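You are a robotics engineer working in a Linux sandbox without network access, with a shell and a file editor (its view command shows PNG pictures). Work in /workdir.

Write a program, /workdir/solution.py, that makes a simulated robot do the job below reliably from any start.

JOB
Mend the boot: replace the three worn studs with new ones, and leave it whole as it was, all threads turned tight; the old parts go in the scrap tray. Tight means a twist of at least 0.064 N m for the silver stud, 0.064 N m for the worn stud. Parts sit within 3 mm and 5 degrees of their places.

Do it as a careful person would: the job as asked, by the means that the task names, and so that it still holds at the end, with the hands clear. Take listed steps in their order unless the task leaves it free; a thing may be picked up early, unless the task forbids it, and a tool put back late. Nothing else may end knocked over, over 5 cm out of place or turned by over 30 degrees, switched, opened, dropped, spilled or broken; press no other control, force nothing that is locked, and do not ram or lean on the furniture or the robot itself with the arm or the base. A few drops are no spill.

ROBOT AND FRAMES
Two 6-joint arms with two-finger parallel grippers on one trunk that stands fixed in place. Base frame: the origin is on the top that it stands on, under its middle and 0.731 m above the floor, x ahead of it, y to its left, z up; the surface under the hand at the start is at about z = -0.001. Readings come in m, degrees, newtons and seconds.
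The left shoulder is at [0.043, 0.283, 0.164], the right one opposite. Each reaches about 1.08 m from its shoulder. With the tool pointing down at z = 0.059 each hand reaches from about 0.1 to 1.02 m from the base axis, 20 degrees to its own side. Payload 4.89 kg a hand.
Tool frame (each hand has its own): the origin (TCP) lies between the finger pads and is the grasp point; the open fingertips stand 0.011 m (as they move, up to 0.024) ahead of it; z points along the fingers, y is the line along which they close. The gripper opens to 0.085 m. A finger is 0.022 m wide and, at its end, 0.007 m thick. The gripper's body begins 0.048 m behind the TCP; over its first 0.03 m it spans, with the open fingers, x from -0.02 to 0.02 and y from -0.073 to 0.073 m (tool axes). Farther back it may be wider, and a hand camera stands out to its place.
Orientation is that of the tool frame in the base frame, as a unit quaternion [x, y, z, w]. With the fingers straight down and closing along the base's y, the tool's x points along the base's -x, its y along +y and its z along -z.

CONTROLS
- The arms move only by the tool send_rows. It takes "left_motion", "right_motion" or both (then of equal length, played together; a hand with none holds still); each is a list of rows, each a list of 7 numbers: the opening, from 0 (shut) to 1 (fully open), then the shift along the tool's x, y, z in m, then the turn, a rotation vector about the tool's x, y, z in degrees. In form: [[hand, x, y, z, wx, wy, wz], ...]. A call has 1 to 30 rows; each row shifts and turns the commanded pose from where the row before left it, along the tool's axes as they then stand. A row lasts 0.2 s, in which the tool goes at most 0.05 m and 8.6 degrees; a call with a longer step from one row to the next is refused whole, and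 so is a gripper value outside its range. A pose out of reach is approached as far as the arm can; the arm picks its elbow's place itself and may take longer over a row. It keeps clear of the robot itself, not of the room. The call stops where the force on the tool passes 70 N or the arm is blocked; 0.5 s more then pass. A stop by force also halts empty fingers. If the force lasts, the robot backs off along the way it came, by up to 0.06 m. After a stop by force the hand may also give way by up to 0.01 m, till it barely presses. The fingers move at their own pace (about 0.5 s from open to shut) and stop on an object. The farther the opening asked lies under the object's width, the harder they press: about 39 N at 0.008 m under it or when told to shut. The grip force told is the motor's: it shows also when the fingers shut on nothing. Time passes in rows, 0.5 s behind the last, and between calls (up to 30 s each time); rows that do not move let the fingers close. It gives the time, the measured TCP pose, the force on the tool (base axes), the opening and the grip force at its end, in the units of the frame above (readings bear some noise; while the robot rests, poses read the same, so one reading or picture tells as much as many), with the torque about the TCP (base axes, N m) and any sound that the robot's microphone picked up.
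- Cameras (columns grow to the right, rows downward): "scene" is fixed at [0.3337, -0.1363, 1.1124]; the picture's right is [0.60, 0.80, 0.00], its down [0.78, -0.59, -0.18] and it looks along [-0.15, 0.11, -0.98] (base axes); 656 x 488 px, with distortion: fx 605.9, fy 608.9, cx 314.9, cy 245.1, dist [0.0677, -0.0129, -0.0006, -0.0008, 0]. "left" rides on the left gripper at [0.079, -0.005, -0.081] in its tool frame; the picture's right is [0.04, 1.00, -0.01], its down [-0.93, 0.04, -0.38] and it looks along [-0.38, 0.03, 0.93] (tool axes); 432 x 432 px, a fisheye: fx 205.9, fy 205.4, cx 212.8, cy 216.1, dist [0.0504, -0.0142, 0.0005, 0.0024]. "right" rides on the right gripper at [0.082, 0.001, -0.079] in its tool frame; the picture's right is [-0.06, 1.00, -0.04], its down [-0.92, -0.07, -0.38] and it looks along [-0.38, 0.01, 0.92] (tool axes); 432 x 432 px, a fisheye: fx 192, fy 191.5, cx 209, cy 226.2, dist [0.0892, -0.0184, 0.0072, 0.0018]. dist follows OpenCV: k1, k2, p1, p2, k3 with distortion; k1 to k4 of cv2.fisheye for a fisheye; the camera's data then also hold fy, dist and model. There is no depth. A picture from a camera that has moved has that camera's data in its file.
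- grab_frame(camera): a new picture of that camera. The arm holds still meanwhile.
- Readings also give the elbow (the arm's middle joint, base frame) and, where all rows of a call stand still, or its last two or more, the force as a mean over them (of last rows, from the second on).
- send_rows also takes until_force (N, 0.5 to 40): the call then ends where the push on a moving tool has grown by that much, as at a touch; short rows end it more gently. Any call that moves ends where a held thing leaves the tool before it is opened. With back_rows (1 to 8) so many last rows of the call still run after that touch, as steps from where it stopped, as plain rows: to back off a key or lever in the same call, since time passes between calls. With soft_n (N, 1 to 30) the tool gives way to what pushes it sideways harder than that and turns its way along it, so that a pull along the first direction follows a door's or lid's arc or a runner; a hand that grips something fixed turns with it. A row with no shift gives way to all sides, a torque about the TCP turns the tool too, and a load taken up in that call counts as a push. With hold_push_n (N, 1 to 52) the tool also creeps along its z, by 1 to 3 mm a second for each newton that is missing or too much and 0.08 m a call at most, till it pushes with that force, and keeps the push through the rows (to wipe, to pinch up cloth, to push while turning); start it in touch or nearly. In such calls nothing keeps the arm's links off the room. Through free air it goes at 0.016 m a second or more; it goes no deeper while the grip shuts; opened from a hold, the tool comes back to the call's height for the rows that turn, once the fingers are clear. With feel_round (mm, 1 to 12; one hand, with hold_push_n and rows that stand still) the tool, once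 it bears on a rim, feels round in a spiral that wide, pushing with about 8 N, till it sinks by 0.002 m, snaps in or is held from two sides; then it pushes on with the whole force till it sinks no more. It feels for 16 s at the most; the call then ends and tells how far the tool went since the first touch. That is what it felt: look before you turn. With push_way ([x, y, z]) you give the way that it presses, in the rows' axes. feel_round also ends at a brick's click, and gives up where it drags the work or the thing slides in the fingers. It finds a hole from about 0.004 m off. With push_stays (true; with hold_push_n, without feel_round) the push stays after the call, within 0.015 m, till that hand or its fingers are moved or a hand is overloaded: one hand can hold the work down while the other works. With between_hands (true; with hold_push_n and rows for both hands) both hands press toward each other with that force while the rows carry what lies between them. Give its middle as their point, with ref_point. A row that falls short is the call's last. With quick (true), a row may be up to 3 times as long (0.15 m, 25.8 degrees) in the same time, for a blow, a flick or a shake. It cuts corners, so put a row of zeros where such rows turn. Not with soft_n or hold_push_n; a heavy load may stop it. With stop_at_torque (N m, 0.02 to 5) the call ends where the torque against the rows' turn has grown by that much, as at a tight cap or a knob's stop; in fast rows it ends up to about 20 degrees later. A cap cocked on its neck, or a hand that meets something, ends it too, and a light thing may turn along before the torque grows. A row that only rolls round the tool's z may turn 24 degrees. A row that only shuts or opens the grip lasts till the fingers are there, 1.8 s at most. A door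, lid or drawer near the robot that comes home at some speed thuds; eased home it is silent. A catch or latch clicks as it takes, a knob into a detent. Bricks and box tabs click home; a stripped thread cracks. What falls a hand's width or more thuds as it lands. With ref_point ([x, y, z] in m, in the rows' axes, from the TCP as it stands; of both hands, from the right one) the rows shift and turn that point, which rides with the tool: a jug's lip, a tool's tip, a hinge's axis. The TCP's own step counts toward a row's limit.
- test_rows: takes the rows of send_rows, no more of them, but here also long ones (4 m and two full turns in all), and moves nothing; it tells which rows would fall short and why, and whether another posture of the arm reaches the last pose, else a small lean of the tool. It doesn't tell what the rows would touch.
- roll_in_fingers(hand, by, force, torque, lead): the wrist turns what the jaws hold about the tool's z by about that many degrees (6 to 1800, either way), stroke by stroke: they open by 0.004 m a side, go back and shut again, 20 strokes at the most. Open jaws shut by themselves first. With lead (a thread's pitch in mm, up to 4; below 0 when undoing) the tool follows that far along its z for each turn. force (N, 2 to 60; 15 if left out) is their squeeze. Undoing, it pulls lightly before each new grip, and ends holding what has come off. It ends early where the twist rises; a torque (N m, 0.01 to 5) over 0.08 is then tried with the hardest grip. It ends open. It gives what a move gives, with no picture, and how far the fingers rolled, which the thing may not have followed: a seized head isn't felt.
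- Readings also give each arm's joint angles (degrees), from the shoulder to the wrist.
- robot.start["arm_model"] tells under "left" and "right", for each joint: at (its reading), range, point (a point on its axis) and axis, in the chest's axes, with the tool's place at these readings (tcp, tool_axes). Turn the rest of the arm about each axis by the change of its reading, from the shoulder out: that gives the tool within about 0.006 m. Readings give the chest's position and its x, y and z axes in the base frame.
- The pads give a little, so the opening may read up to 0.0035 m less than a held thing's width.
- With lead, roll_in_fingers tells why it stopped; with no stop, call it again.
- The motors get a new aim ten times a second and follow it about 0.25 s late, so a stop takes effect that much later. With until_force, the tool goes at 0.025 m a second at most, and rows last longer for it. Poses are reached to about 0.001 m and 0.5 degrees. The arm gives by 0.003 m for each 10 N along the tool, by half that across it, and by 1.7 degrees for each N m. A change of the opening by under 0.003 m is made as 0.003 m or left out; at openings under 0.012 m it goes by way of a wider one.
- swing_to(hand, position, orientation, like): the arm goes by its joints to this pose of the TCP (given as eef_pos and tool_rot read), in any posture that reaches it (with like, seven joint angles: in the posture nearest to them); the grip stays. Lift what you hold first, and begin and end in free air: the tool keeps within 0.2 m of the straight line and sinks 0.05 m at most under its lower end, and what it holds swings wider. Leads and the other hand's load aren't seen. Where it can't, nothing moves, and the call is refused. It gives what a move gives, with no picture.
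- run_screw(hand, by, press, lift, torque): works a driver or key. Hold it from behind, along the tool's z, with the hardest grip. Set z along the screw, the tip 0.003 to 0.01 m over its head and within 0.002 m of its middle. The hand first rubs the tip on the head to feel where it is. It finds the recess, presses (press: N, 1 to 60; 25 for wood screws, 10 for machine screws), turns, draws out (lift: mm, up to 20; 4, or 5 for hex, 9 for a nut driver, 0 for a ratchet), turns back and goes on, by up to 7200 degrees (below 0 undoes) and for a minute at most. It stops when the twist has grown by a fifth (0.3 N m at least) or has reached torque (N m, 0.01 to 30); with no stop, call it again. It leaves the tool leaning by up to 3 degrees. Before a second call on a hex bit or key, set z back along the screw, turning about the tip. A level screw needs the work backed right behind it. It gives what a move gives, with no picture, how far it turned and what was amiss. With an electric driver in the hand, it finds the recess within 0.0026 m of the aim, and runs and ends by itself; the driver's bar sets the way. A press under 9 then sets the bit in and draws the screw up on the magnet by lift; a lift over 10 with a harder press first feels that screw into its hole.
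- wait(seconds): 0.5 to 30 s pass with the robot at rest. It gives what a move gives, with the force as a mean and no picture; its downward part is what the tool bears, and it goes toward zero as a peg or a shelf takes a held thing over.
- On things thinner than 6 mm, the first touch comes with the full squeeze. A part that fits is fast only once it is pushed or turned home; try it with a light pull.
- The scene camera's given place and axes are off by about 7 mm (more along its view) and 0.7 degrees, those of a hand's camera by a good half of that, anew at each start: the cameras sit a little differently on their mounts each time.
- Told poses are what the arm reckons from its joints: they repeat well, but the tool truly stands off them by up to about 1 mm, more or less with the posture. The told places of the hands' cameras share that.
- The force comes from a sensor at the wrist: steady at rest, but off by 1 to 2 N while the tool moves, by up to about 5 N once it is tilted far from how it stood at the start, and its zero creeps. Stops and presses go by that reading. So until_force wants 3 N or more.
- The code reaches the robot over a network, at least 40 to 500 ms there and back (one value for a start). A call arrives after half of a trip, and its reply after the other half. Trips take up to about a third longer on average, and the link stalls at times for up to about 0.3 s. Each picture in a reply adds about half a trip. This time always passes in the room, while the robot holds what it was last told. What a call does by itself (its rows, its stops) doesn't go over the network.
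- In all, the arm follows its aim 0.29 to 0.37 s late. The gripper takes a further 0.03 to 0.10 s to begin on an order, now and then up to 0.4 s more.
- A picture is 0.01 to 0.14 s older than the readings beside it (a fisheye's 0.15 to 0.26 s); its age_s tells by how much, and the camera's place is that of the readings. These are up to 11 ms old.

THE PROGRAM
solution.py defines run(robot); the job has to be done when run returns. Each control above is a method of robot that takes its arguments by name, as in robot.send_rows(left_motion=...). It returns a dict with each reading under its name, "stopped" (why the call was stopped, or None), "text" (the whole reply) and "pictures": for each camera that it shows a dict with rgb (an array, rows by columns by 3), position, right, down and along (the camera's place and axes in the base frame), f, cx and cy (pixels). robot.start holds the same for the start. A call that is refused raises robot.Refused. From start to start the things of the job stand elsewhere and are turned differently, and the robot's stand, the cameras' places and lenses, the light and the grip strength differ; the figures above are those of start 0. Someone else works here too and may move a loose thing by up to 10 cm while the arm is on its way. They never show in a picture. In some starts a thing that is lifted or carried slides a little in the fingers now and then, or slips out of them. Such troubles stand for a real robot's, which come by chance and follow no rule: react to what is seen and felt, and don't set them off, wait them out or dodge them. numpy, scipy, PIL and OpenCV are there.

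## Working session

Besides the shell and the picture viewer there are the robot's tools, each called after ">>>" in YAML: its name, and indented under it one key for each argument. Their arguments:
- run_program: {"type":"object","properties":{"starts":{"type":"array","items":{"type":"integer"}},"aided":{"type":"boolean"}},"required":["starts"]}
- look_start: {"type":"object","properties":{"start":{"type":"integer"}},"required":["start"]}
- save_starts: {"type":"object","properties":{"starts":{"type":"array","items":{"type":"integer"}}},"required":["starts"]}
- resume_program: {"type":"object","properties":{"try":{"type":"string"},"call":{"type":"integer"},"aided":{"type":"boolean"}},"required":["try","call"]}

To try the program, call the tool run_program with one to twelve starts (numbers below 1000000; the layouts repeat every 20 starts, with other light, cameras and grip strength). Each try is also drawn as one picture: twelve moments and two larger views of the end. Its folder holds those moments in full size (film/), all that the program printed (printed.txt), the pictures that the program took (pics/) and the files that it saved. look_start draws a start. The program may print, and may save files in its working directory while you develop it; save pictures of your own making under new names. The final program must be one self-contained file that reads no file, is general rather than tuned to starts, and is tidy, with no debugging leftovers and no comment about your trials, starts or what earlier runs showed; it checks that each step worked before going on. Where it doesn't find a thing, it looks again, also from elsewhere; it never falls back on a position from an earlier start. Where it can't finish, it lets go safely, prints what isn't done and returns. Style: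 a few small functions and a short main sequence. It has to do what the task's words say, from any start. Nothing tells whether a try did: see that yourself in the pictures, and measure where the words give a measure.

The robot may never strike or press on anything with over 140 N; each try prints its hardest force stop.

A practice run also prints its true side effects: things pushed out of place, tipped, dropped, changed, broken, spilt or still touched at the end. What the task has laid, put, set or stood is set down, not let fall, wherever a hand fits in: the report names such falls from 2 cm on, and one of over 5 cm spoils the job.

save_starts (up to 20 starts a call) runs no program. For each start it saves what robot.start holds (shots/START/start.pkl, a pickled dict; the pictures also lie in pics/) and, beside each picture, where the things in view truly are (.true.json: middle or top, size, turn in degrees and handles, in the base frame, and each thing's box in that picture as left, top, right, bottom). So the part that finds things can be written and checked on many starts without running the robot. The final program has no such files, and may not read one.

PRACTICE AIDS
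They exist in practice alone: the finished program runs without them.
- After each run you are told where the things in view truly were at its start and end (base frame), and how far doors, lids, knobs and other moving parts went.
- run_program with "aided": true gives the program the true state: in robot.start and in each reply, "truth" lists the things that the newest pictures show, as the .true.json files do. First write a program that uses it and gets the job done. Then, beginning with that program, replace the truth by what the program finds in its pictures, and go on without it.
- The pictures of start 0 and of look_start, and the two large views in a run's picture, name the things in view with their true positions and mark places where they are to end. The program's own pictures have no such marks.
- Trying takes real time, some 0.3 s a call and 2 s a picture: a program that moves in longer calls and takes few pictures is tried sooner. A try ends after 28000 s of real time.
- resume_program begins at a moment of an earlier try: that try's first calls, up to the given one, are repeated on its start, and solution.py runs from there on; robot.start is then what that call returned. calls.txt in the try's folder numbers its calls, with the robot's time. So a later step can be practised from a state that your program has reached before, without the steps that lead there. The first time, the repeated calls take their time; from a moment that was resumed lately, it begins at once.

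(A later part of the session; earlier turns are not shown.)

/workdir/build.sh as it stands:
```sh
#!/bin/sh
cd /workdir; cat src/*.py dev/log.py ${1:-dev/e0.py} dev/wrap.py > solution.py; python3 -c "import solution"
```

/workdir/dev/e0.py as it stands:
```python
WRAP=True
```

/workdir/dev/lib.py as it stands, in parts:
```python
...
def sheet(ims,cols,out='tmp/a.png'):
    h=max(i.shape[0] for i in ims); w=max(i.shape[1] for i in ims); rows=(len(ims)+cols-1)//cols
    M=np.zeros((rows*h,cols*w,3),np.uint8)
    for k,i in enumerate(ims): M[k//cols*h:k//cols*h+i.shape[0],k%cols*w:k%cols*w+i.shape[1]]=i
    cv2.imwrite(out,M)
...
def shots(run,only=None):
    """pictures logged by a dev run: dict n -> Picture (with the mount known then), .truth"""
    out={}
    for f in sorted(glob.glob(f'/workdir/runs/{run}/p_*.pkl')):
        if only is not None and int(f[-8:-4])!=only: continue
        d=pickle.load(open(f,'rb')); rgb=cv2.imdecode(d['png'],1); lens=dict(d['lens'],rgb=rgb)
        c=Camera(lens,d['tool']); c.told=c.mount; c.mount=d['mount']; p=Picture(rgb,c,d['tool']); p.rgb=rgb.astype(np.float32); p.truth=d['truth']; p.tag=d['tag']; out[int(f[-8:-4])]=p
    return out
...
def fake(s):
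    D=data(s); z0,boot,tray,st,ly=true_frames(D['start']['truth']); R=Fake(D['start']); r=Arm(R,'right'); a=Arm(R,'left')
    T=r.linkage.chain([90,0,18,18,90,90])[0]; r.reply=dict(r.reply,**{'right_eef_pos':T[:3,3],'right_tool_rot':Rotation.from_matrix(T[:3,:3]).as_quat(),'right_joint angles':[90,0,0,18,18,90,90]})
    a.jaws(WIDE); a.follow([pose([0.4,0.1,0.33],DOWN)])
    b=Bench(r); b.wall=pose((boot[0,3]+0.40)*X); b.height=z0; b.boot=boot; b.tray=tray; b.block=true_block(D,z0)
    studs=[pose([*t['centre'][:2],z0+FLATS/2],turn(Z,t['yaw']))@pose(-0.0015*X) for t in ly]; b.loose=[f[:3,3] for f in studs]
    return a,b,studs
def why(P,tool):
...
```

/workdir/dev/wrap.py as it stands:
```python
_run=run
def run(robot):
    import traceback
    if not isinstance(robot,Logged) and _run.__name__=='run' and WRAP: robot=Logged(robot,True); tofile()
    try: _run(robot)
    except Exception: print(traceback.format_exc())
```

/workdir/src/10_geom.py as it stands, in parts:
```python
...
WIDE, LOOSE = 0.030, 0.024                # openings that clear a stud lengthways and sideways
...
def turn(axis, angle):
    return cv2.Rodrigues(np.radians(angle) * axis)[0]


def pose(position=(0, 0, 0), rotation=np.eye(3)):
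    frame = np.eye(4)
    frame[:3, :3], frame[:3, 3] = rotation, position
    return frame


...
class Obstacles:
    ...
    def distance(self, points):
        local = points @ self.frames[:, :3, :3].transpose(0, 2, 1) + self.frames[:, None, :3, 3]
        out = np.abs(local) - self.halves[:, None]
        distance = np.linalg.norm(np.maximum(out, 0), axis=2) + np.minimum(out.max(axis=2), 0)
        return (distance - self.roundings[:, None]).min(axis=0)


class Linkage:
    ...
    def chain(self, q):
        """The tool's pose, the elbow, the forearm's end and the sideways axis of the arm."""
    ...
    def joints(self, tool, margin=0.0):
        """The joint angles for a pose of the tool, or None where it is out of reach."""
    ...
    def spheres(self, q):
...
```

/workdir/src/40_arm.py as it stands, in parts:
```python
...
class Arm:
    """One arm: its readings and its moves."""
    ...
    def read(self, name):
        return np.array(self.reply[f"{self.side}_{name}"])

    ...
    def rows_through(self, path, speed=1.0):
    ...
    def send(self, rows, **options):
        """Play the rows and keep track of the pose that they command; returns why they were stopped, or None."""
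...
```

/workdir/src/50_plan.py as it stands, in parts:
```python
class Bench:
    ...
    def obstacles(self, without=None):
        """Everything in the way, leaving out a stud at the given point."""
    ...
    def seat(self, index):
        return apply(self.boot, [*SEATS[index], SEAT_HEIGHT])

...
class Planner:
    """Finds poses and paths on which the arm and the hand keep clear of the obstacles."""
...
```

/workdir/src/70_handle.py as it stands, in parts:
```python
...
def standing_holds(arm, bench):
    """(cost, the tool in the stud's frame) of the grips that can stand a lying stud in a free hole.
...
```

View /workdir/tmp/a.png

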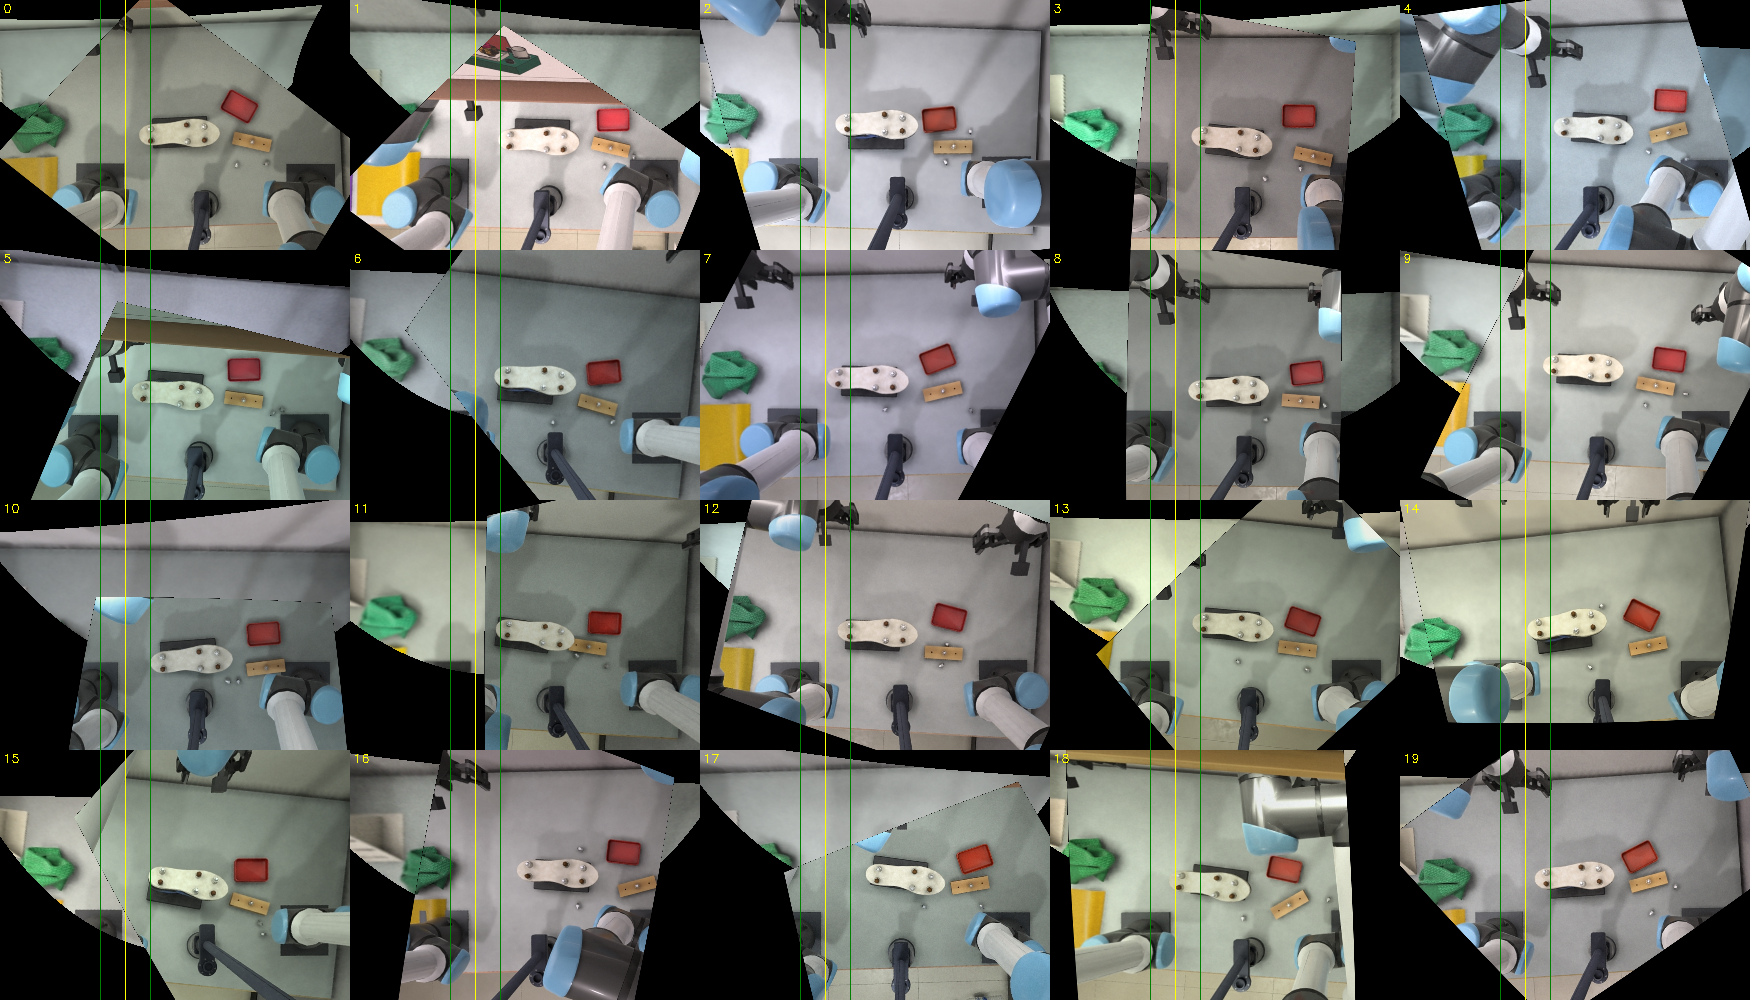

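```bash
cd /workdir && grep -n '#22[0-9] \|#21[0-9] ' runs/027_start8/log.txt | cut -c1-420; echo; grep -B12 -m1 'touch None' runs/027_start7/log.txt | cut -c1-260; grep -h '  block' runs/027_start*/log.txt | cut -c1-150
```

```text
189:  #210 t=391.1/369 l18  p=[0.1279, -0.0612, 0.0464] F=[0.2, 0.3, 0.6] Tz=0.0 w=0.0304 gf=0.1 j6=66.4
190:  #211 t=394.3/370 l15 {'until_force': 3.5} p=[0.1281, -0.0617, 0.0213] F=[0.3, 0.3, 0.5] Tz=0.0 w=0.0304 gf=0.1 j6=66.4 STOP
192:  #212 t=396.6/372 l6  p=[0.1282, -0.0616, 0.022] F=[0.22, 0.75, 1.98] Tz=-0.01 w=0.0244 gf=36.5 j6=66.4
194:  #213 t=398.0/373 l3  p=[0.1281, -0.0614, 0.0464] F=[-0.3, 0.4, -0.6] Tz=-0.03 w=0.0244 gf=36.6 j6=66.4
195:  #215 t=401.6/377 l11  p=[0.1303, -0.1778, 0.0463] F=[0.15, 0.09, -0.19] Tz=-0.01 w=0.0244 gf=36.4 j6=55.4
196:  #216 t=404.9/379 l15 {'until_force': 3.5} p=[0.1302, -0.1782, 0.0218] F=[0.0, -0.3, 0.9] Tz=0.0 w=0.0244 gf=36.5 j6=55.4 STOP
197:  #217 t=406.1/384 l1  p=[0.1301, -0.1781, 0.0218] F=[0.18, -0.13, 0.36] Tz=0.0 w=0.0296 gf=0.1 j6=55.4
198:  #218 t=407.2/384 l1  p=[0.1301, -0.1782, 0.0218] F=[0.2, -0.06, 0.27] Tz=0.0 w=0.0296 gf=0.0 j6=55.4
199:  #219 t=408.6/385 l3  p=[0.1301, -0.178, 0.047] F=[0.5, 0.3, -0.6] Tz=-0.02 w=0.0296 gf=0.1 j6=55.4
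201:  #221 t=412.8/388 l15  p=[0.137, -0.2542, 0.0518] F=[0.23, 0.4, 0.0] Tz=-0.01 w=0.0296 gf=0.0 j6=-17.8
202:  #223 picture examine/clear_away
204:  #225 t=417.7/392 l7  p=[0.1295, -0.1693, 0.0492] F=[0.91, -0.25, 1.6] Tz=-0.09 w=0.0237 gf=0.1 j6=-20.7
205:  #226 t=421.7/394 l15 {'until_force': 3.5} p=[0.1303, -0.1677, 0.0421] F=[0.8, -0.7, 0.8] Tz=-0.09 w=0.0237 gf=0.2 j6=-20.9 STOP >> the left forearm leant on something, up to 81 N | hardest press of base, trunk or arm so far: 80 N | stopped in row 13 (left hand): the arm was blocked (forearm on something outside); the commanded pose is now the measured one
208:  #227 t=422.9/395 l1  p=[0.1304, -0.1677, 0.0421] F=[0.93, -0.41, 0.73] Tz=-0.08 w=0.0296 gf=0.0 j6=-20.9 >> hardest press of base, trunk or arm so far: 80 N
209:  #228 t=424.0/395 l1  p=[0.1304, -0.1677, 0.0422] F=[0.97, -0.41, 0.78] Tz=-0.1 w=0.0296 gf=0.1 j6=-20.9 >> hardest press of base, trunk or arm so far: 80 N
210:  #229 t=425.4/396 l3  p=[0.1302, -0.1676, 0.0665] F=[0.7, -0.3, 0.9] Tz=-0.06 w=0.0296 gf=0.0 j6=-20.9 >> hardest press of base, trunk or arm so far: 80 N

  #694 t=1137.4/994 l5  p=[0.1598, -0.2702, 0.0414] F=[0.31, 0.76, -1.18] Tz=-0.03 w=0.0177 gf=21.3 j6=-109.6
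  #695 t=1140.6/996 l15 {'until_force': 3.5} p=[0.1597, -0.2706, 0.0168] F=[-0.2, 0.2, -0.5] Tz=-0.03 w=0.0177 gf=21.1 j6=-109.6 STOP
  #696 t=1141.7/997 l1  p=[0.1597, -0.2706, 0.0168] F=[0.06, 0.3, -0.88] Tz=-0.02 w=0.0241 gf=0.0 j6=-109.6
  #697 t=1142.6/997 l1  p=[0.1597, -0.2706, 0.0168] F=[0.03, 0.35, -0.92] Tz=-0.01 w=0.0241 gf=0.1 j6=-109.6
  #698 t=1143.9/998 l3  p=[0.1599, -0.27, 0.0417] F=[-0.8, 0.3, -1.3] Tz=-0.02 w=0.0241 gf=0.0 j6=-109.6
STATE ['tight', 'fitted', 'fitted', 'tight', 'worn', 'fitted'] set() 1
  #700 t=1146.6/1000 l8  p=[0.084, -0.2284, 0.059] F=[0.41, 0.71, -1.03] Tz=-0.03 w=0.0241 gf=0.1 j6=-134.0
  #702 picture examine/clear_away
  examine [ 0.1608 -0.2706  0.0004] -180 0 0.62 0.0
  #704 t=1155.7/1006 l30  p=[0.1474, -0.2677, 0.0437] F=[0.1, 1.1, -0.6] Tz=-0.09 w=0.0241 gf=0.1 j6=66.9
  #705 t=1157.2/1007 l4  p=[0.1505, -0.2703, 0.0438] F=[0.06, 2.03, -1.36] Tz=-0.15 w=0.0241 gf=0.1 j6=78.1
  #706 t=1160.9/1008 l15 {'until_force': 3.5} p=[0.1503, -0.2708, 0.0186] F=[0.4, 1.3, -0.4] Tz=-0.1 w=0.0241 gf=0.0 j6=78.1
  pick 20.0 yaw -180 cost 0 touch None
  block [(0.0, 0.24), (np.float32(0.51), 0.31), (0.0, 0.3)]
  block [(0.0, 0.11), (0.0, 0.05), (0.0, 0.2)]
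  block [(0.0, 0.17), (0.0, -0.0), (0.0, 0.17)]
  block [(0.0, 0.17), (0.0, 0.03), (0.0, 0.2)]
  block [(0.0, 0.09), (np.float32(0.66), 0.1), (0.0, 0.15)]
  block [(0.0, 0.14), (0.0, 0.03), (0.0, 0.17)]
  block [(np.float32(0.65), 0.63), (0.0, 0.04), (0.0, 0.14)]
  block [(0.0, 0.16), (0.0, 0.03), (0.0, 0.09)]
  block [(0.0, 0.12), (np.float32(0.51), 0.24), (0.0, 0.26)]
  block [(0.0, 0.17), (np.float32(0.53), 0.43), (0.0, 0.17)]
  block [(0.0, 0.12), (0.0, 0.05), (0.0, 0.18)]
  block [(0.0, 0.04), (np.float32(0.52), 0.11), (0.0, 0.12)]
  block [(0.0, 0.12), (0.0, 0.05), (0.0, 0.11)]
  block [(0.0, 0.1), (0.0, 0.05), (0.0, 0.1)]
  block [(0.0, 0.12), (0.0, 0.05), (0.0, 0.09)]
  block [(0.0, 0.1), (0.0, 0.11), (0.0, 0.12)]
  block [(0.0, 0.15), (0.0, 0.05), (0.0, 0.08)]
  block [(0.0, 0.1), (0.0, 0.12), (0.0, 0.14)]
  block [(0.0, 0.12), (0.0, -0.03), (0.0, 0.17)]
  block [(0.0, 0.26), (np.float32(0.44), 0.39), (0.0, 0.33)]
  block [(0.0, 0.19), (0.0, 0.01), (0.0, 0.18)]
  block [(0.0, 0.16), (np.float32(0.54), 0.13), (0.0, 0.2)]
  block [(0.0, 0.19), (0.0, 0.02), (0.0, 0.18)]
  block [(np.float32(0.58), 0.54), (0.0, -0.03), (0.0, 0.18)]
  block [(0.0, 0.17), (0.0, 0.07), (0.0, 0.12)]
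  block [(0.0, 0.23), (np.float32(0.44), 0.28), (0.0, 0.11)]
  block [(0.0, 0.14), (np.float32(0.02), 0.01), (0.0, 0.15)]
  block [(0.0, 0.17), (0.0, 0.04), (0.0, 0.15)]
  block [(0.0, 0.12), (0.0, 0.03), (np.float32(0.23), 0.02)]
  block [(0.0, 0.14), (0.0, 0.02), (0.0, 0.16)]
  block [(0.0, 0.24), (np.float32(0.49), 0.22), (0.0, 0.19)]
  block [(0.0, 0.13), (0.0, -0.02), (0.0, 0.12)]
  block [(0.0, 0.23), (0.0, 0.04), (0.0, 0.2)]
  block [(0.0, 0.14), (np.float32(0.52), 0.06), (0.0, 0.11)]
  block [(0.0, 0.16), (np.float32(0.55), 0.34), (0.0, 0.19)]
  block [(0.0, 0.15), (0.0, 0.05), (0.0, 0.15)]
  block [(0.0, 0.17), (0.0, 0.03), (0.0, 0.16)]
  block [(0.0, 0.17), (0.0, -0.01), (0.0, 0.18)]
  block [(0.0, 0.19), (0.0, 0.02), (0.0, 0.17)]
  block [(0.0, 0.2), (0.0, 0.02), (0.0, 0.2)]
  block [(0.0, 0.16), (0.0, 0.02), (0.0, 0.17)]
  block [(0.0, 0.22), (np.float32(0.56), 0.31), (0.0, 0.26)]
  block [(0.0, 0.13), (0.0, 0.08), (0.0, 0.16)]
  block [(0.0, 0.18), (0.0, 0.03), (0.0, 0.12)]
  block [(0.0, 0.23), (0.0, 0.14), (0.0, 0.15)]
  block [(0.0, 0.13), (0.0, -0.02), (0.0, 0.18)]
  block [(0.0, 0.18), (0.0, -0.0), (0.0, 0.22)]
  block [(0.0, 0.19), (0.0, 0.08), (0.0, 0.13)]
  block [(0.0, 0.12), (0.0, 0.07), (0.0, 0.17)]
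```

```bash
cd /workdir && sed -n '222,228p' runs/027_start8/calls.txt | cut -c1-400; sed -n '200,204p' runs/027_start8/log.txt | cut -c1-200; ls runs/027_start8/film; ls runs/027_start8 | grep -v '^p_'; grep -n 'pick\|examine \|Setback\|width' runs/027_start7/log.txt | tail -40
```

```text
222 414.0 s wait
223 414.1 s grab_frame
224 415.3 s test_rows
225 417.7 s send_rows
226 421.7 s send_rows
227 422.9 s send_rows
228 424.0 s send_rows
STATE ['tight', 'fitted', 'fitted', 'worn', 'worn', 'fitted'] set() 2
  #221 t=412.8/388 l15  p=[0.137, -0.2542, 0.0518] F=[0.23, 0.4, 0.0] Tz=-0.01 w=0.0296 gf=0.0 j6=-17.8
  #223 picture examine/clear_away
  examine [ 0.1298 -0.18    0.0056] 91 0 0.75 0.01
  #225 t=417.7/392 l7  p=[0.1295, -0.1693, 0.0492] F=[0.91, -0.25, 1.6] Tz=-0.09 w=0.0237 gf=0.1 j6=-20.7
00_0s.png
01_55s.png
02_107s.png
03_228s.png
04_359s.png
05_562s.png
06_773s.png
07_953s.png
08_1175s.png
09_1602s.png
10_1969s.png
11_2319s.png
calls.txt
film
film.png
log.txt
pics
printed.txt
solution.py
529:  width 0.0177
539:  examine [ 0.1598 -0.2706  0.0004] -180 0 0.6 0.02
543:  pick 15.0 yaw 0 cost 1.38 touch -0.0
545:  width 0.0177
555:  examine [ 0.1608 -0.2697  0.0004] -180 0 0.62 0.01
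560:  pick 15.0 yaw 0 cost 1.38 touch -0.0
562:  width 0.0177
572:  examine [ 0.16   -0.2698  0.0004] -180 0 0.64 0.01
577:  pick 0.0 yaw -180 cost 1.0 touch -0.0003
579:  width 0.0177
589:  examine [ 0.1592 -0.27    0.0004] -179 0 0.62 0.0
593:  pick 0.0 yaw 0 cost 1.0 touch 0.0
595:  width 0.0177
605:  examine [ 0.1608 -0.2706  0.0004] -180 0 0.62 0.0
609:  pick 20.0 yaw -180 cost 0 touch None
610:Setback: the fingers did not come down beside the stud
642:  examine [ 0.16   -0.2708  0.0004] 180 0 0.54 0.01
646:  examine [ 0.1603 -0.2713  0.0004] 180 0 0.57 0.01
650:  pick 20.0 yaw -180 cost 0 touch None
651:Setback: the fingers did not come down beside the stud
683:  examine [ 0.16   -0.2707  0.0004] 179 0 0.61 0.01
687:  examine [ 0.1603 -0.2707  0.0004] 179 0 0.63 0.0
691:  pick 20.0 yaw -180 cost 0 touch None
692:Setback: the fingers did not come down beside the stud
724:  examine [ 0.16   -0.2712  0.0004] 179 0 0.61 0.01
728:  examine [ 0.16   -0.271   0.0004] 180 0 0.58 0.0
732:  pick 30.0 yaw -180 cost 1.75 touch None
733:Setback: the fingers did not come down beside the stud
765:  examine [ 0.16   -0.2708  0.0004] -179 0 0.62 0.0
769:  examine [ 0.1603 -0.2708  0.0004] -179 0 0.62 0.0
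773:  pick 30.0 yaw 0 cost 1.75 touch None
774:Setback: the fingers did not come down beside the stud
807:  examine [ 0.16   -0.2708  0.0004] -179 0 0.63 0.01
811:  examine [ 0.16   -0.2708  0.0004] -179 0 0.58 0.01
815:  pick 15.0 yaw -180 cost 1.38 touch None
816:Setback: the fingers did not come down beside the stud
848:  examine [ 0.16   -0.2708  0.0004] -179 0 0.61 0.01
852:  examine [ 0.16   -0.2708  0.0004] -179 0 0.59 0.01
856:  pick 15.0 yaw -180 cost 1.38 touch None
857:Setback: the fingers did not come down beside the stud
```

View /workdir/runs/027_start8/film.png

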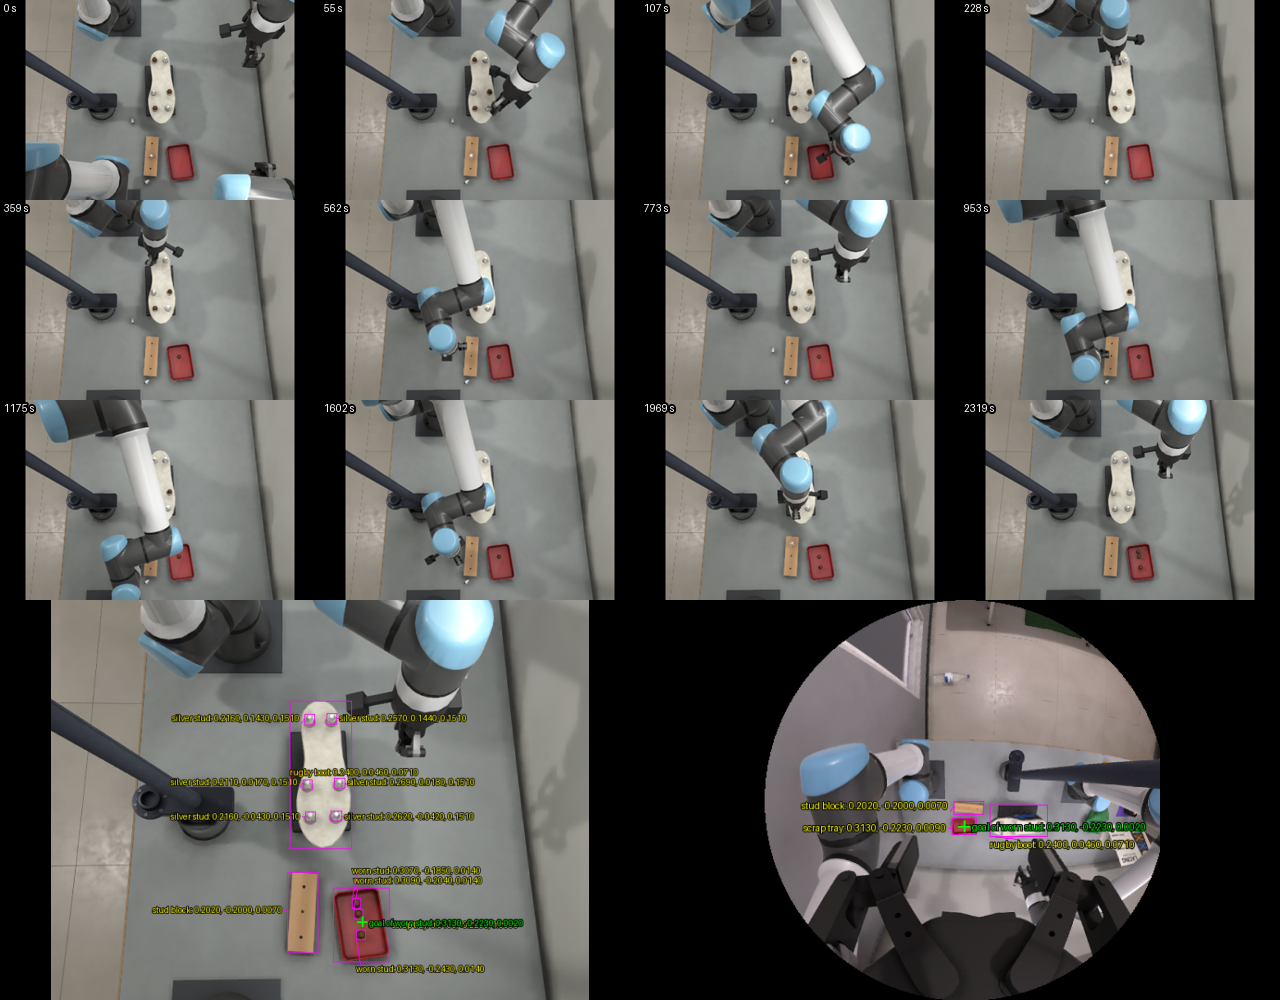

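```bash
cd /workdir && cat > tmp/t1.py <<'E'
exec(open('dev/lib.py').read())
a,b,studs=fake(8)
b.filled=set(); b.loose=[]
st=pose([0.1298,-0.18,0.0056],turn(Z,91))
P=Planner(a,b,LOOSE)
for c,h in standing_holds(a,b):
    T=st@h; print(c,T[:3,3],why(P,T), a.linkage.joints(T))
T=st@standing_holds(a,b)[0][1]; T[2,3]=0.0421
q=a.linkage.joints(T); print(q); S=a.linkage.spheres(q)
print(np.c_[S,P.obstacles.distance(S[:,:3])-S[:,3]])
print(b.boot, [b.seat(i) for i in range(6)])
print(a.linkage.__dict__)
E
python3 tmp/t1.py; grep -n 'leant' runs/02[5-7]*/log.txt | cut -c1-260
```

```text
0 [ 0.1296 -0.1691  0.024 ] 0mm hand[ 0.01 -0.02  0.02] vs [1.    1.    0.499] [ 67.1444  25.5861 121.218  165.4696  82.685  -20.6519]
0.1 [ 0.1296 -0.1675  0.0241] ik None
0.3 [ 0.1296 -0.1661  0.024 ] ik None
0.3 [ 0.1295 -0.1615  0.0193] ik None
[ 67.1444  23.2411 120.7501 162.6568  82.685  -20.6519]
[[-0.0633  0.3679  0.1641  0.08    0.0861]
 [-0.0503  0.337   0.2422  0.08    0.1642]
 [-0.0372  0.3061  0.3203  0.08    0.2015]
 [-0.0242  0.2752  0.3984  0.08    0.1741]
 [-0.0112  0.2443  0.4765  0.08    0.1514]
 [ 0.0018  0.2134  0.5546  0.08    0.1348]
 [ 0.1253  0.2654  0.5546  0.075   0.2265]
 [ 0.1253  0.2654  0.5546  0.05    0.2515]
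 [ 0.1381  0.2351  0.5093  0.05    0.2543]
 [ 0.1509  0.2048  0.464   0.05    0.2345]
 [ 0.1637  0.1744  0.4187  0.05    0.2104]
 [ 0.1765  0.1441  0.3734  0.05    0.1618]
 [ 0.1893  0.1138  0.3281  0.05    0.1176]
 [ 0.2021  0.0834  0.2828  0.05    0.0818]
 [ 0.2149  0.0531  0.2375  0.05    0.0299]
 [ 0.2333  0.0608  0.2375  0.053   0.0327]
 [ 0.186   0.0409  0.2375  0.053   0.0263]
 [ 0.1387  0.021   0.2375  0.053   0.0463]
 [ 0.0914  0.001   0.2375  0.053   0.0415]
 [ 0.084   0.0185  0.2311  0.053   0.0343]
 [ 0.1061 -0.0339  0.2503  0.053   0.063 ]
 [ 0.1282 -0.0863  0.2695  0.053   0.0877]]
[[ 0.0349  0.9994  0.      0.2391]
 [-0.9994  0.0349  0.      0.0467]
 [ 0.      0.      1.     -0.002 ]
 [ 0.      0.      0.      1.    ]] [array([0.2152, 0.1439, 0.145 ]), array([0.2562, 0.1453, 0.145 ]), array([0.211 , 0.0173, 0.145 ]), array([0.2693, 0.0193, 0.145 ]), array([ 0.2164, -0.0422,  0.145 ]), array([ 0.2624, -0.0406,  0.145 ])]
{'sign': -1, 'base': array([0.0602, 0.42  , 0.1641]), 'upper': np.float64(0.425038236099914), 'fore': np.float64(0.39200976799666454), 'offset': np.float64(0.13401918999999998), 'wrist': np.float64(0.10000896999999999), 'hand': np.float64(0.24204398), 'limits': array([[-169.,  -94.,   15.,  -26.,   24., -174.],
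       [ 169.,  111.,  163.,  166.,  156.,  174.]])}
runs/027_start8/log.txt:205:  #226 t=421.7/394 l15 {'until_force': 3.5} p=[0.1303, -0.1677, 0.0421] F=[0.8, -0.7, 0.8] Tz=-0.09 w=0.0237 gf=0.2 j6=-20.9 STOP >> the left forearm leant on something, up to 81 N | hardest press of base, trunk or arm so far: 80 N 
runs/027_start8/log.txt:260:  #282 t=491.5/447 l15 {'until_force': 3.5} p=[0.129, -0.1673, 0.0427] F=[0.9, -0.5, 0.7] Tz=-0.09 w=0.0237 gf=0.1 j6=-19.0 STOP >> the left forearm leant on something, up to 80 N | hardest press of base, trunk or arm so far: 80 N |
runs/027_start8/log.txt:435:  #452 t=761.4/653 l15 {'until_force': 3.5} p=[0.1317, -0.1684, 0.0425] F=[1.0, -0.6, 0.8] Tz=-0.1 w=0.0244 gf=0.1 j6=-20.7 STOP >> the left forearm leant on something, up to 81 N | hardest press of base, trunk or arm so far: 80 N |
runs/027_start8/log.txt:619:  #629 t=1047.6/870 l15 {'until_force': 3.5} p=[0.1307, -0.1679, 0.0425] F=[1.1, -0.6, 0.5] Tz=-0.1 w=0.0239 gf=0.0 j6=-19.2 STOP >> the left forearm leant on something, up to 80 N | hardest press of base, trunk or arm so far: 80 N 
runs/027_start8/log.txt:770:  #775 t=1277.3/1032 l15 {'until_force': 3.5} p=[0.1295, -0.1673, 0.044] F=[0.9, -0.8, 0.8] Tz=-0.1 w=0.0237 gf=0.0 j6=-13.8 STOP >> the left forearm leant on something, up to 79 N | hardest press of base, trunk or arm so far: 80 N 
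runs/027_start8/log.txt:825:  #831 t=1347.5/1083 l15 {'until_force': 3.5} p=[0.1284, -0.1676, 0.044] F=[0.4, -0.5, 0.0] Tz=-0.08 w=0.0237 gf=0.1 j6=-13.5 STOP >> the left forearm leant on something, up to 81 N | hardest press of base, trunk or arm so far: 80 N
```

```bash
cd /workdir && cat > dev/e1.py <<'E'
WRAP=False
def run(robot):
    for k,v in robot.start.items():
        if k.startswith('left') or k=='text': print(k,v)
    r=robot.grab_frame(camera='scene'); print([(t['name'],t.get('centre'),t.get('yaw')) for t in r['truth']])
    r=robot.grab_frame(camera='right'); r=robot.grab_frame(camera='left')
E
./build.sh dev/e1.py; cat > tmp/t2.py <<'E'
exec(open('dev/lib.py').read())
last=None
for n,p in shots('027_start8').items():
    B=[t for t in p.truth if t['name']=='rugby boot']
    if B and (B[0]['centre'],B[0]['yaw'])!=last:
        last=(B[0]['centre'],B[0]['yaw']); print(n,p.tag,last)
E
python3 tmp/t2.py
```

```text
10 survey/take_stock ([0.239, 0.046, 0.071], -88.0)
208 examine/clear_away ([0.24, 0.046, 0.071], -88.0)
```

>>> resume_program:
  try: "027_start8"
  call: 226
  aided: true

```text
start 8: the program ran to its end; ended at 423 s after 3 calls; force stops 0; side effects: none; picture: runs/028_start8/film.png
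truly, at the start (base frame, m): silver stud middle [0.127, -0.061, 0.005], turned 106.0 degrees; silver stud middle [0.257, 0.145, 0.151], turned -88.0 degrees; silver stud middle [0.211, 0.017, 0.151], turned -88.0 degrees; silver stud middle [0.202, -0.2, 0.022], turned -109.0 degrees; silver stud middle [0.184, -0.296, 0.005], turned 34.0 degrees; silver stud middle [0.262, -0.041, 0.151], turned -88.0 degrees; worn stud middle [0.216, 0.144, 0.151], turned -88.0 degrees; worn stud middle [0.269, 0.019, 0.151], turned -88.0 degrees; worn stud middle [0.216, -0.042, 0.151], turned -88.0 degrees; scrap tray top [0.313, -0.222, 0.002], turned -83.0 degrees; rugby boot middle [0.239, 0.046, 0.071], turned -88.0 degrees; scrap tray middle [0.313, -0.222, 0.009], turned -83.0 degrees
truly, at the end (base frame, m): silver stud middle [0.129, -0.178, 0.005], turned 90.0 degrees; silver stud middle [0.257, 0.144, 0.151], turned -88.0 degrees; silver stud middle [0.212, 0.017, 0.151], turned -88.0 degrees; silver stud middle [0.184, -0.296, 0.005], turned 34.0 degrees; silver stud middle [0.262, -0.042, 0.151], turned -88.0 degrees; worn stud middle [0.309, -0.204, 0.014], turned 120.0 degrees; worn stud middle [0.27, 0.019, 0.151], turned -88.0 degrees; worn stud middle [0.216, -0.043, 0.151], turned -88.0 degrees; scrap tray top [0.313, -0.223, 0.002], turned -83.0 degrees; stud block middle [0.202, -0.2, 0.007], turned -94.0 degrees; scrap tray middle [0.313, -0.223, 0.009], turned -83.0 degrees; rugby boot middle [0.24, 0.046, 0.071], turned -88.0 degrees
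text clock: 421.7
left_eef_pos: [0.1302, -0.1679, 0.0417]
left_tool_rot: [0.69, 0.701, -0.124, 0.129]
left_ft_force: [0.8, -0.7, 0.8]
left_wrist_torque: [0.16, 0.06, -0.09]
left_gripper_width: 0.0237
left_finger_force: 0.1
left_joint angles: [67.0, 23.2, 0.0, 121.3, 163.8, 82.6, -20.9]
left_elbow: [0.119, 0.263, 0.5551]
right_eef_pos: [-0.0737, -0.199, 0.7192]
right_tool_rot: [0.0, 1.0, 0.0, 0.0]
right_ft_force: [0.4, -0.3, -0.1]
right_wrist_torque: [0.05, 0.05, -0.04]
right_gripper_width: 0.0853
right_finger_force: 0.2
right_joint angles: [89.9, -0.2, 0.0, 18.4, 18.2, 90.0, 89.9]
right_elbow: [0.053, -0.422, 0.5891]
left joints allow a turn about the tool's z of: [150.0, -190.0]
the left forearm leant on something, up to 81 N
chest position: [0.0002, -0.0, 0.1641]
chest axes: [[1.0, 0.0, 0.0], [0.0, 1.0, 0.0], [0.0, 0.0, 1.0]]
hardest press of base, trunk or arm so far: 80 N
stops so far: 1
stopped in row 13 (left hand): the arm was blocked (forearm on something outside); the commanded pose is now the measured one
left_eef_pos [0.1302, -0.1679, 0.0417]
left_tool_rot [0.69, 0.701, -0.124, 0.129]
left_ft_force [0.8, -0.7, 0.8]
left_wrist_torque [0.16, 0.06, -0.09]
left_gripper_width 0.0237
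left_finger_force 0.1
left_joint angles [67.0, 23.2, 0.0, 121.3, 163.8, 82.6, -20.9]
left_elbow [0.119, 0.263, 0.5551]
left joints allow a turn about the tool's z of [150.0, -190.0]
[('silver stud', [0.129, -0.178, 0.005], 90.0), ('silver stud', [0.257, 0.144, 0.151], -88.0), ('silver stud', [0.212, 0.017, 0.151], -88.0), ('silver stud', [0.216, 0.143, 0.151], -78.0), ('silver stud', [0.184, -0.296, 0.005], 34.0), ('silver stud', [0.262, -0.042, 0.151], -88.0), ('worn stud', [0.309, -0.204, 0.014], 120.0), ('worn stud', [0.27, 0.019, 0.151], -88.0), ('worn stud', [0.216, -0.043, 0.151], -88.0), ('scrap tray', None, -83.0), ('stud block', [0.202, -0.2, 0.007], -94.0), ('scrap tray', [0.313, -0.223, 0.009], -83.0), ('rugby boot', [0.24, 0.046, 0.071], -88.0)]
```

```bash
cd /workdir && ls runs/028_start8/pics | tail -8; python3 - <<'E'
import cv2,glob,numpy as np
exec(open('dev/lib.py').read())
F=sorted(glob.glob('runs/028_start8/pics/*.png'))[-3:]
sheet([cv2.resize(cv2.imread(f),None,fx=1.6,fy=1.6,interpolation=cv2.INTER_CUBIC) for f in F if 'left' not in f],2)
E
```

```text
266_scene.json
266_scene.png
267_right.json
267_right.png
268_left.json
268_left.png
```

View /workdir/tmp/a.png

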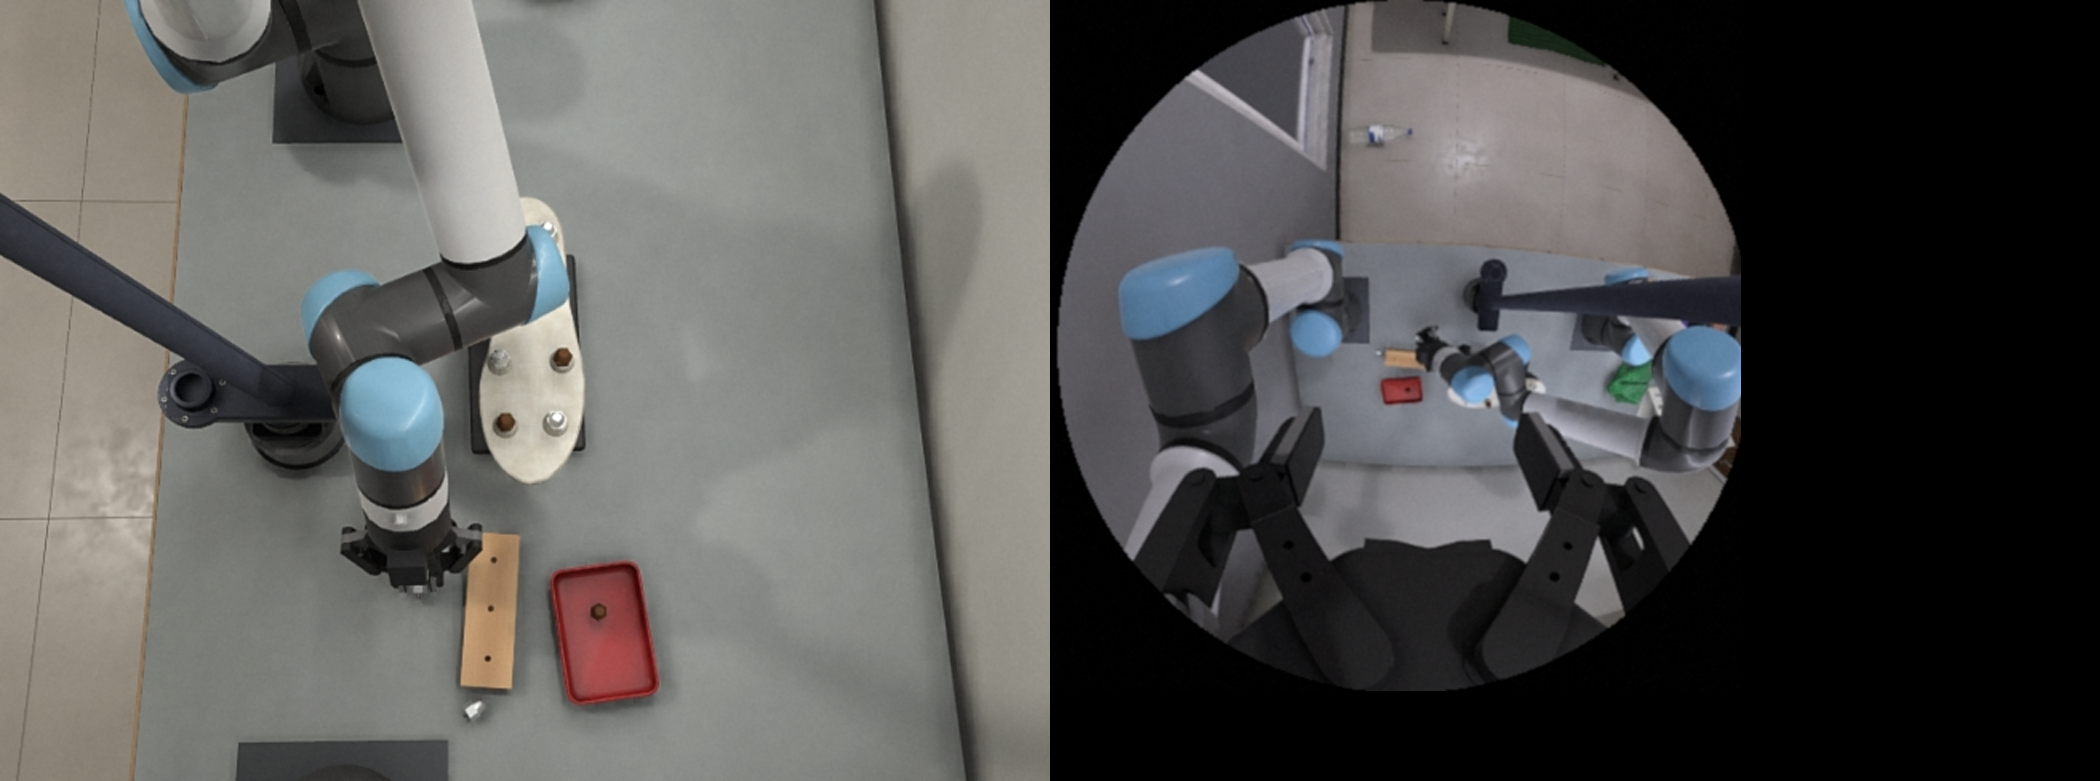

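```bash
cd /workdir && cat > dev/e1.py <<'E'
WRAP=False
def run(robot):
    robot.start['pictures']=robot.grab_frame(camera='left')['pictures']
    arm=Arm(robot,'left'); T=arm.tool
    for dx,dy in ((0,0),(0,0.015),(0,0.03),(0,0.06),(0,-0.015),(0,-0.03),(0,-0.06),(-0.015,0),(-0.03,0),(0.015,0),(0.028,0)):
        arm.send(arm.rows_through([pose([arm.aim[0,3],arm.aim[1,3],0.075],T[:3,:3]),pose([T[0,3]+dx,T[1,3]+dy,0.075],T[:3,:3])],0.3))
        stop=arm.send(arm.rows_through([pose([T[0,3]+dx,T[1,3]+dy,0.027],T[:3,:3])],0.05),until_force=4)
        tool,elbow,end,side=arm.linkage.chain(arm.joints)
        print(dx,dy,arm.tool[:3,3],'end',end,'dir',(end-elbow)/0.392,stop and stop[20:90])
E
./build.sh dev/e1.py
```

```text
(no output)
```

>>> resume_program:
  try: "027_start8"
  call: 226
  aided: true

```text
start 8: the program ran to its end; ended at 502 s after 23 calls; force stops 0; side effects: stud rack is still touched; picture: runs/029_start8/film.png
truly, at the start (base frame, m): silver stud middle [0.127, -0.061, 0.005], turned 106.0 degrees; silver stud middle [0.257, 0.145, 0.151], turned -88.0 degrees; silver stud middle [0.211, 0.017, 0.151], turned -88.0 degrees; silver stud middle [0.202, -0.2, 0.022], turned -109.0 degrees; silver stud middle [0.184, -0.296, 0.005], turned 34.0 degrees; silver stud middle [0.262, -0.041, 0.151], turned -88.0 degrees; worn stud middle [0.216, 0.144, 0.151], turned -88.0 degrees; worn stud middle [0.269, 0.019, 0.151], turned -88.0 degrees; worn stud middle [0.216, -0.042, 0.151], turned -88.0 degrees; scrap tray top [0.313, -0.222, 0.002], turned -83.0 degrees; rugby boot middle [0.239, 0.046, 0.071], turned -88.0 degrees; scrap tray middle [0.313, -0.222, 0.009], turned -83.0 degrees
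truly, at the end (base frame, m): silver stud middle [0.129, -0.178, 0.005], turned 90.0 degrees; silver stud middle [0.212, 0.017, 0.151], turned -88.0 degrees; silver stud middle [0.184, -0.296, 0.005], turned 34.0 degrees; silver stud middle [0.262, -0.042, 0.151], turned -88.0 degrees; worn stud middle [0.309, -0.204, 0.014], turned 120.0 degrees; worn stud middle [0.27, 0.019, 0.151], turned -88.0 degrees; worn stud middle [0.216, -0.043, 0.151], turned -88.0 degrees; scrap tray top [0.313, -0.223, 0.002], turned -83.0 degrees; stud block middle [0.202, -0.2, 0.007], turned -94.0 degrees; scrap tray middle [0.313, -0.223, 0.009], turned -83.0 degrees; rugby boot middle [0.24, 0.046, 0.071], turned -88.0 degrees
0 0 [ 0.1308 -0.1693  0.0301] end [0.2149 0.0556 0.2231] dir [ 0.2162 -0.5094 -0.8329] None
0 0.015 [ 0.1306 -0.1525  0.0272] end [0.2126 0.0728 0.2212] dir [ 0.2136 -0.4866 -0.8471] None
0 0.03 [ 0.1307 -0.138   0.0271] end [0.2113 0.0884 0.2214] dir [ 0.2142 -0.47   -0.8563] None
0 0.06 [ 0.1307 -0.1084  0.0285] end [0.2068 0.1208 0.2226] dir [ 0.2146 -0.4381 -0.8729] None
0 -0.015 [ 0.1316 -0.1832  0.0492] end [0.2157 0.0428 0.2403] dir [ 0.2299 -0.5577 -0.7976] eft hand): the arm was blocked (forearm on something outside); the com
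0 -0.03 [ 0.1312 -0.2     0.0515] end [0.2182 0.0249 0.2423] dir [ 0.2317 -0.5793 -0.7815] eft hand): the arm was blocked (forearm on something outside); the com
0 -0.06 [ 0.1317 -0.2302  0.0327] end [ 0.2203 -0.0083  0.2242] dir [ 0.2175 -0.5818 -0.7837] None
-0.015 0 [ 0.1155 -0.1676  0.0354] end [0.2028 0.0543 0.2285] dir [ 0.2042 -0.5237 -0.8271] eft hand): the force on the tool changed by as much as was asked; the 
-0.03 0 [ 0.1002 -0.1683  0.0277] end [0.1929 0.0513 0.2205] dir [ 0.184  -0.5111 -0.8396] None
0.015 0 [ 0.1453 -0.1686  0.0362] end [0.2264 0.0586 0.2306] dir [ 0.2391 -0.5198 -0.8202] eft hand): the force on the tool changed by as much as was asked; the 
0.028 0 [ 0.1584 -0.1677  0.0349] end [0.2344 0.0613 0.2289] dir [ 0.2487 -0.5121 -0.8222] eft hand): the force on the tool changed by as much as was asked; the
```

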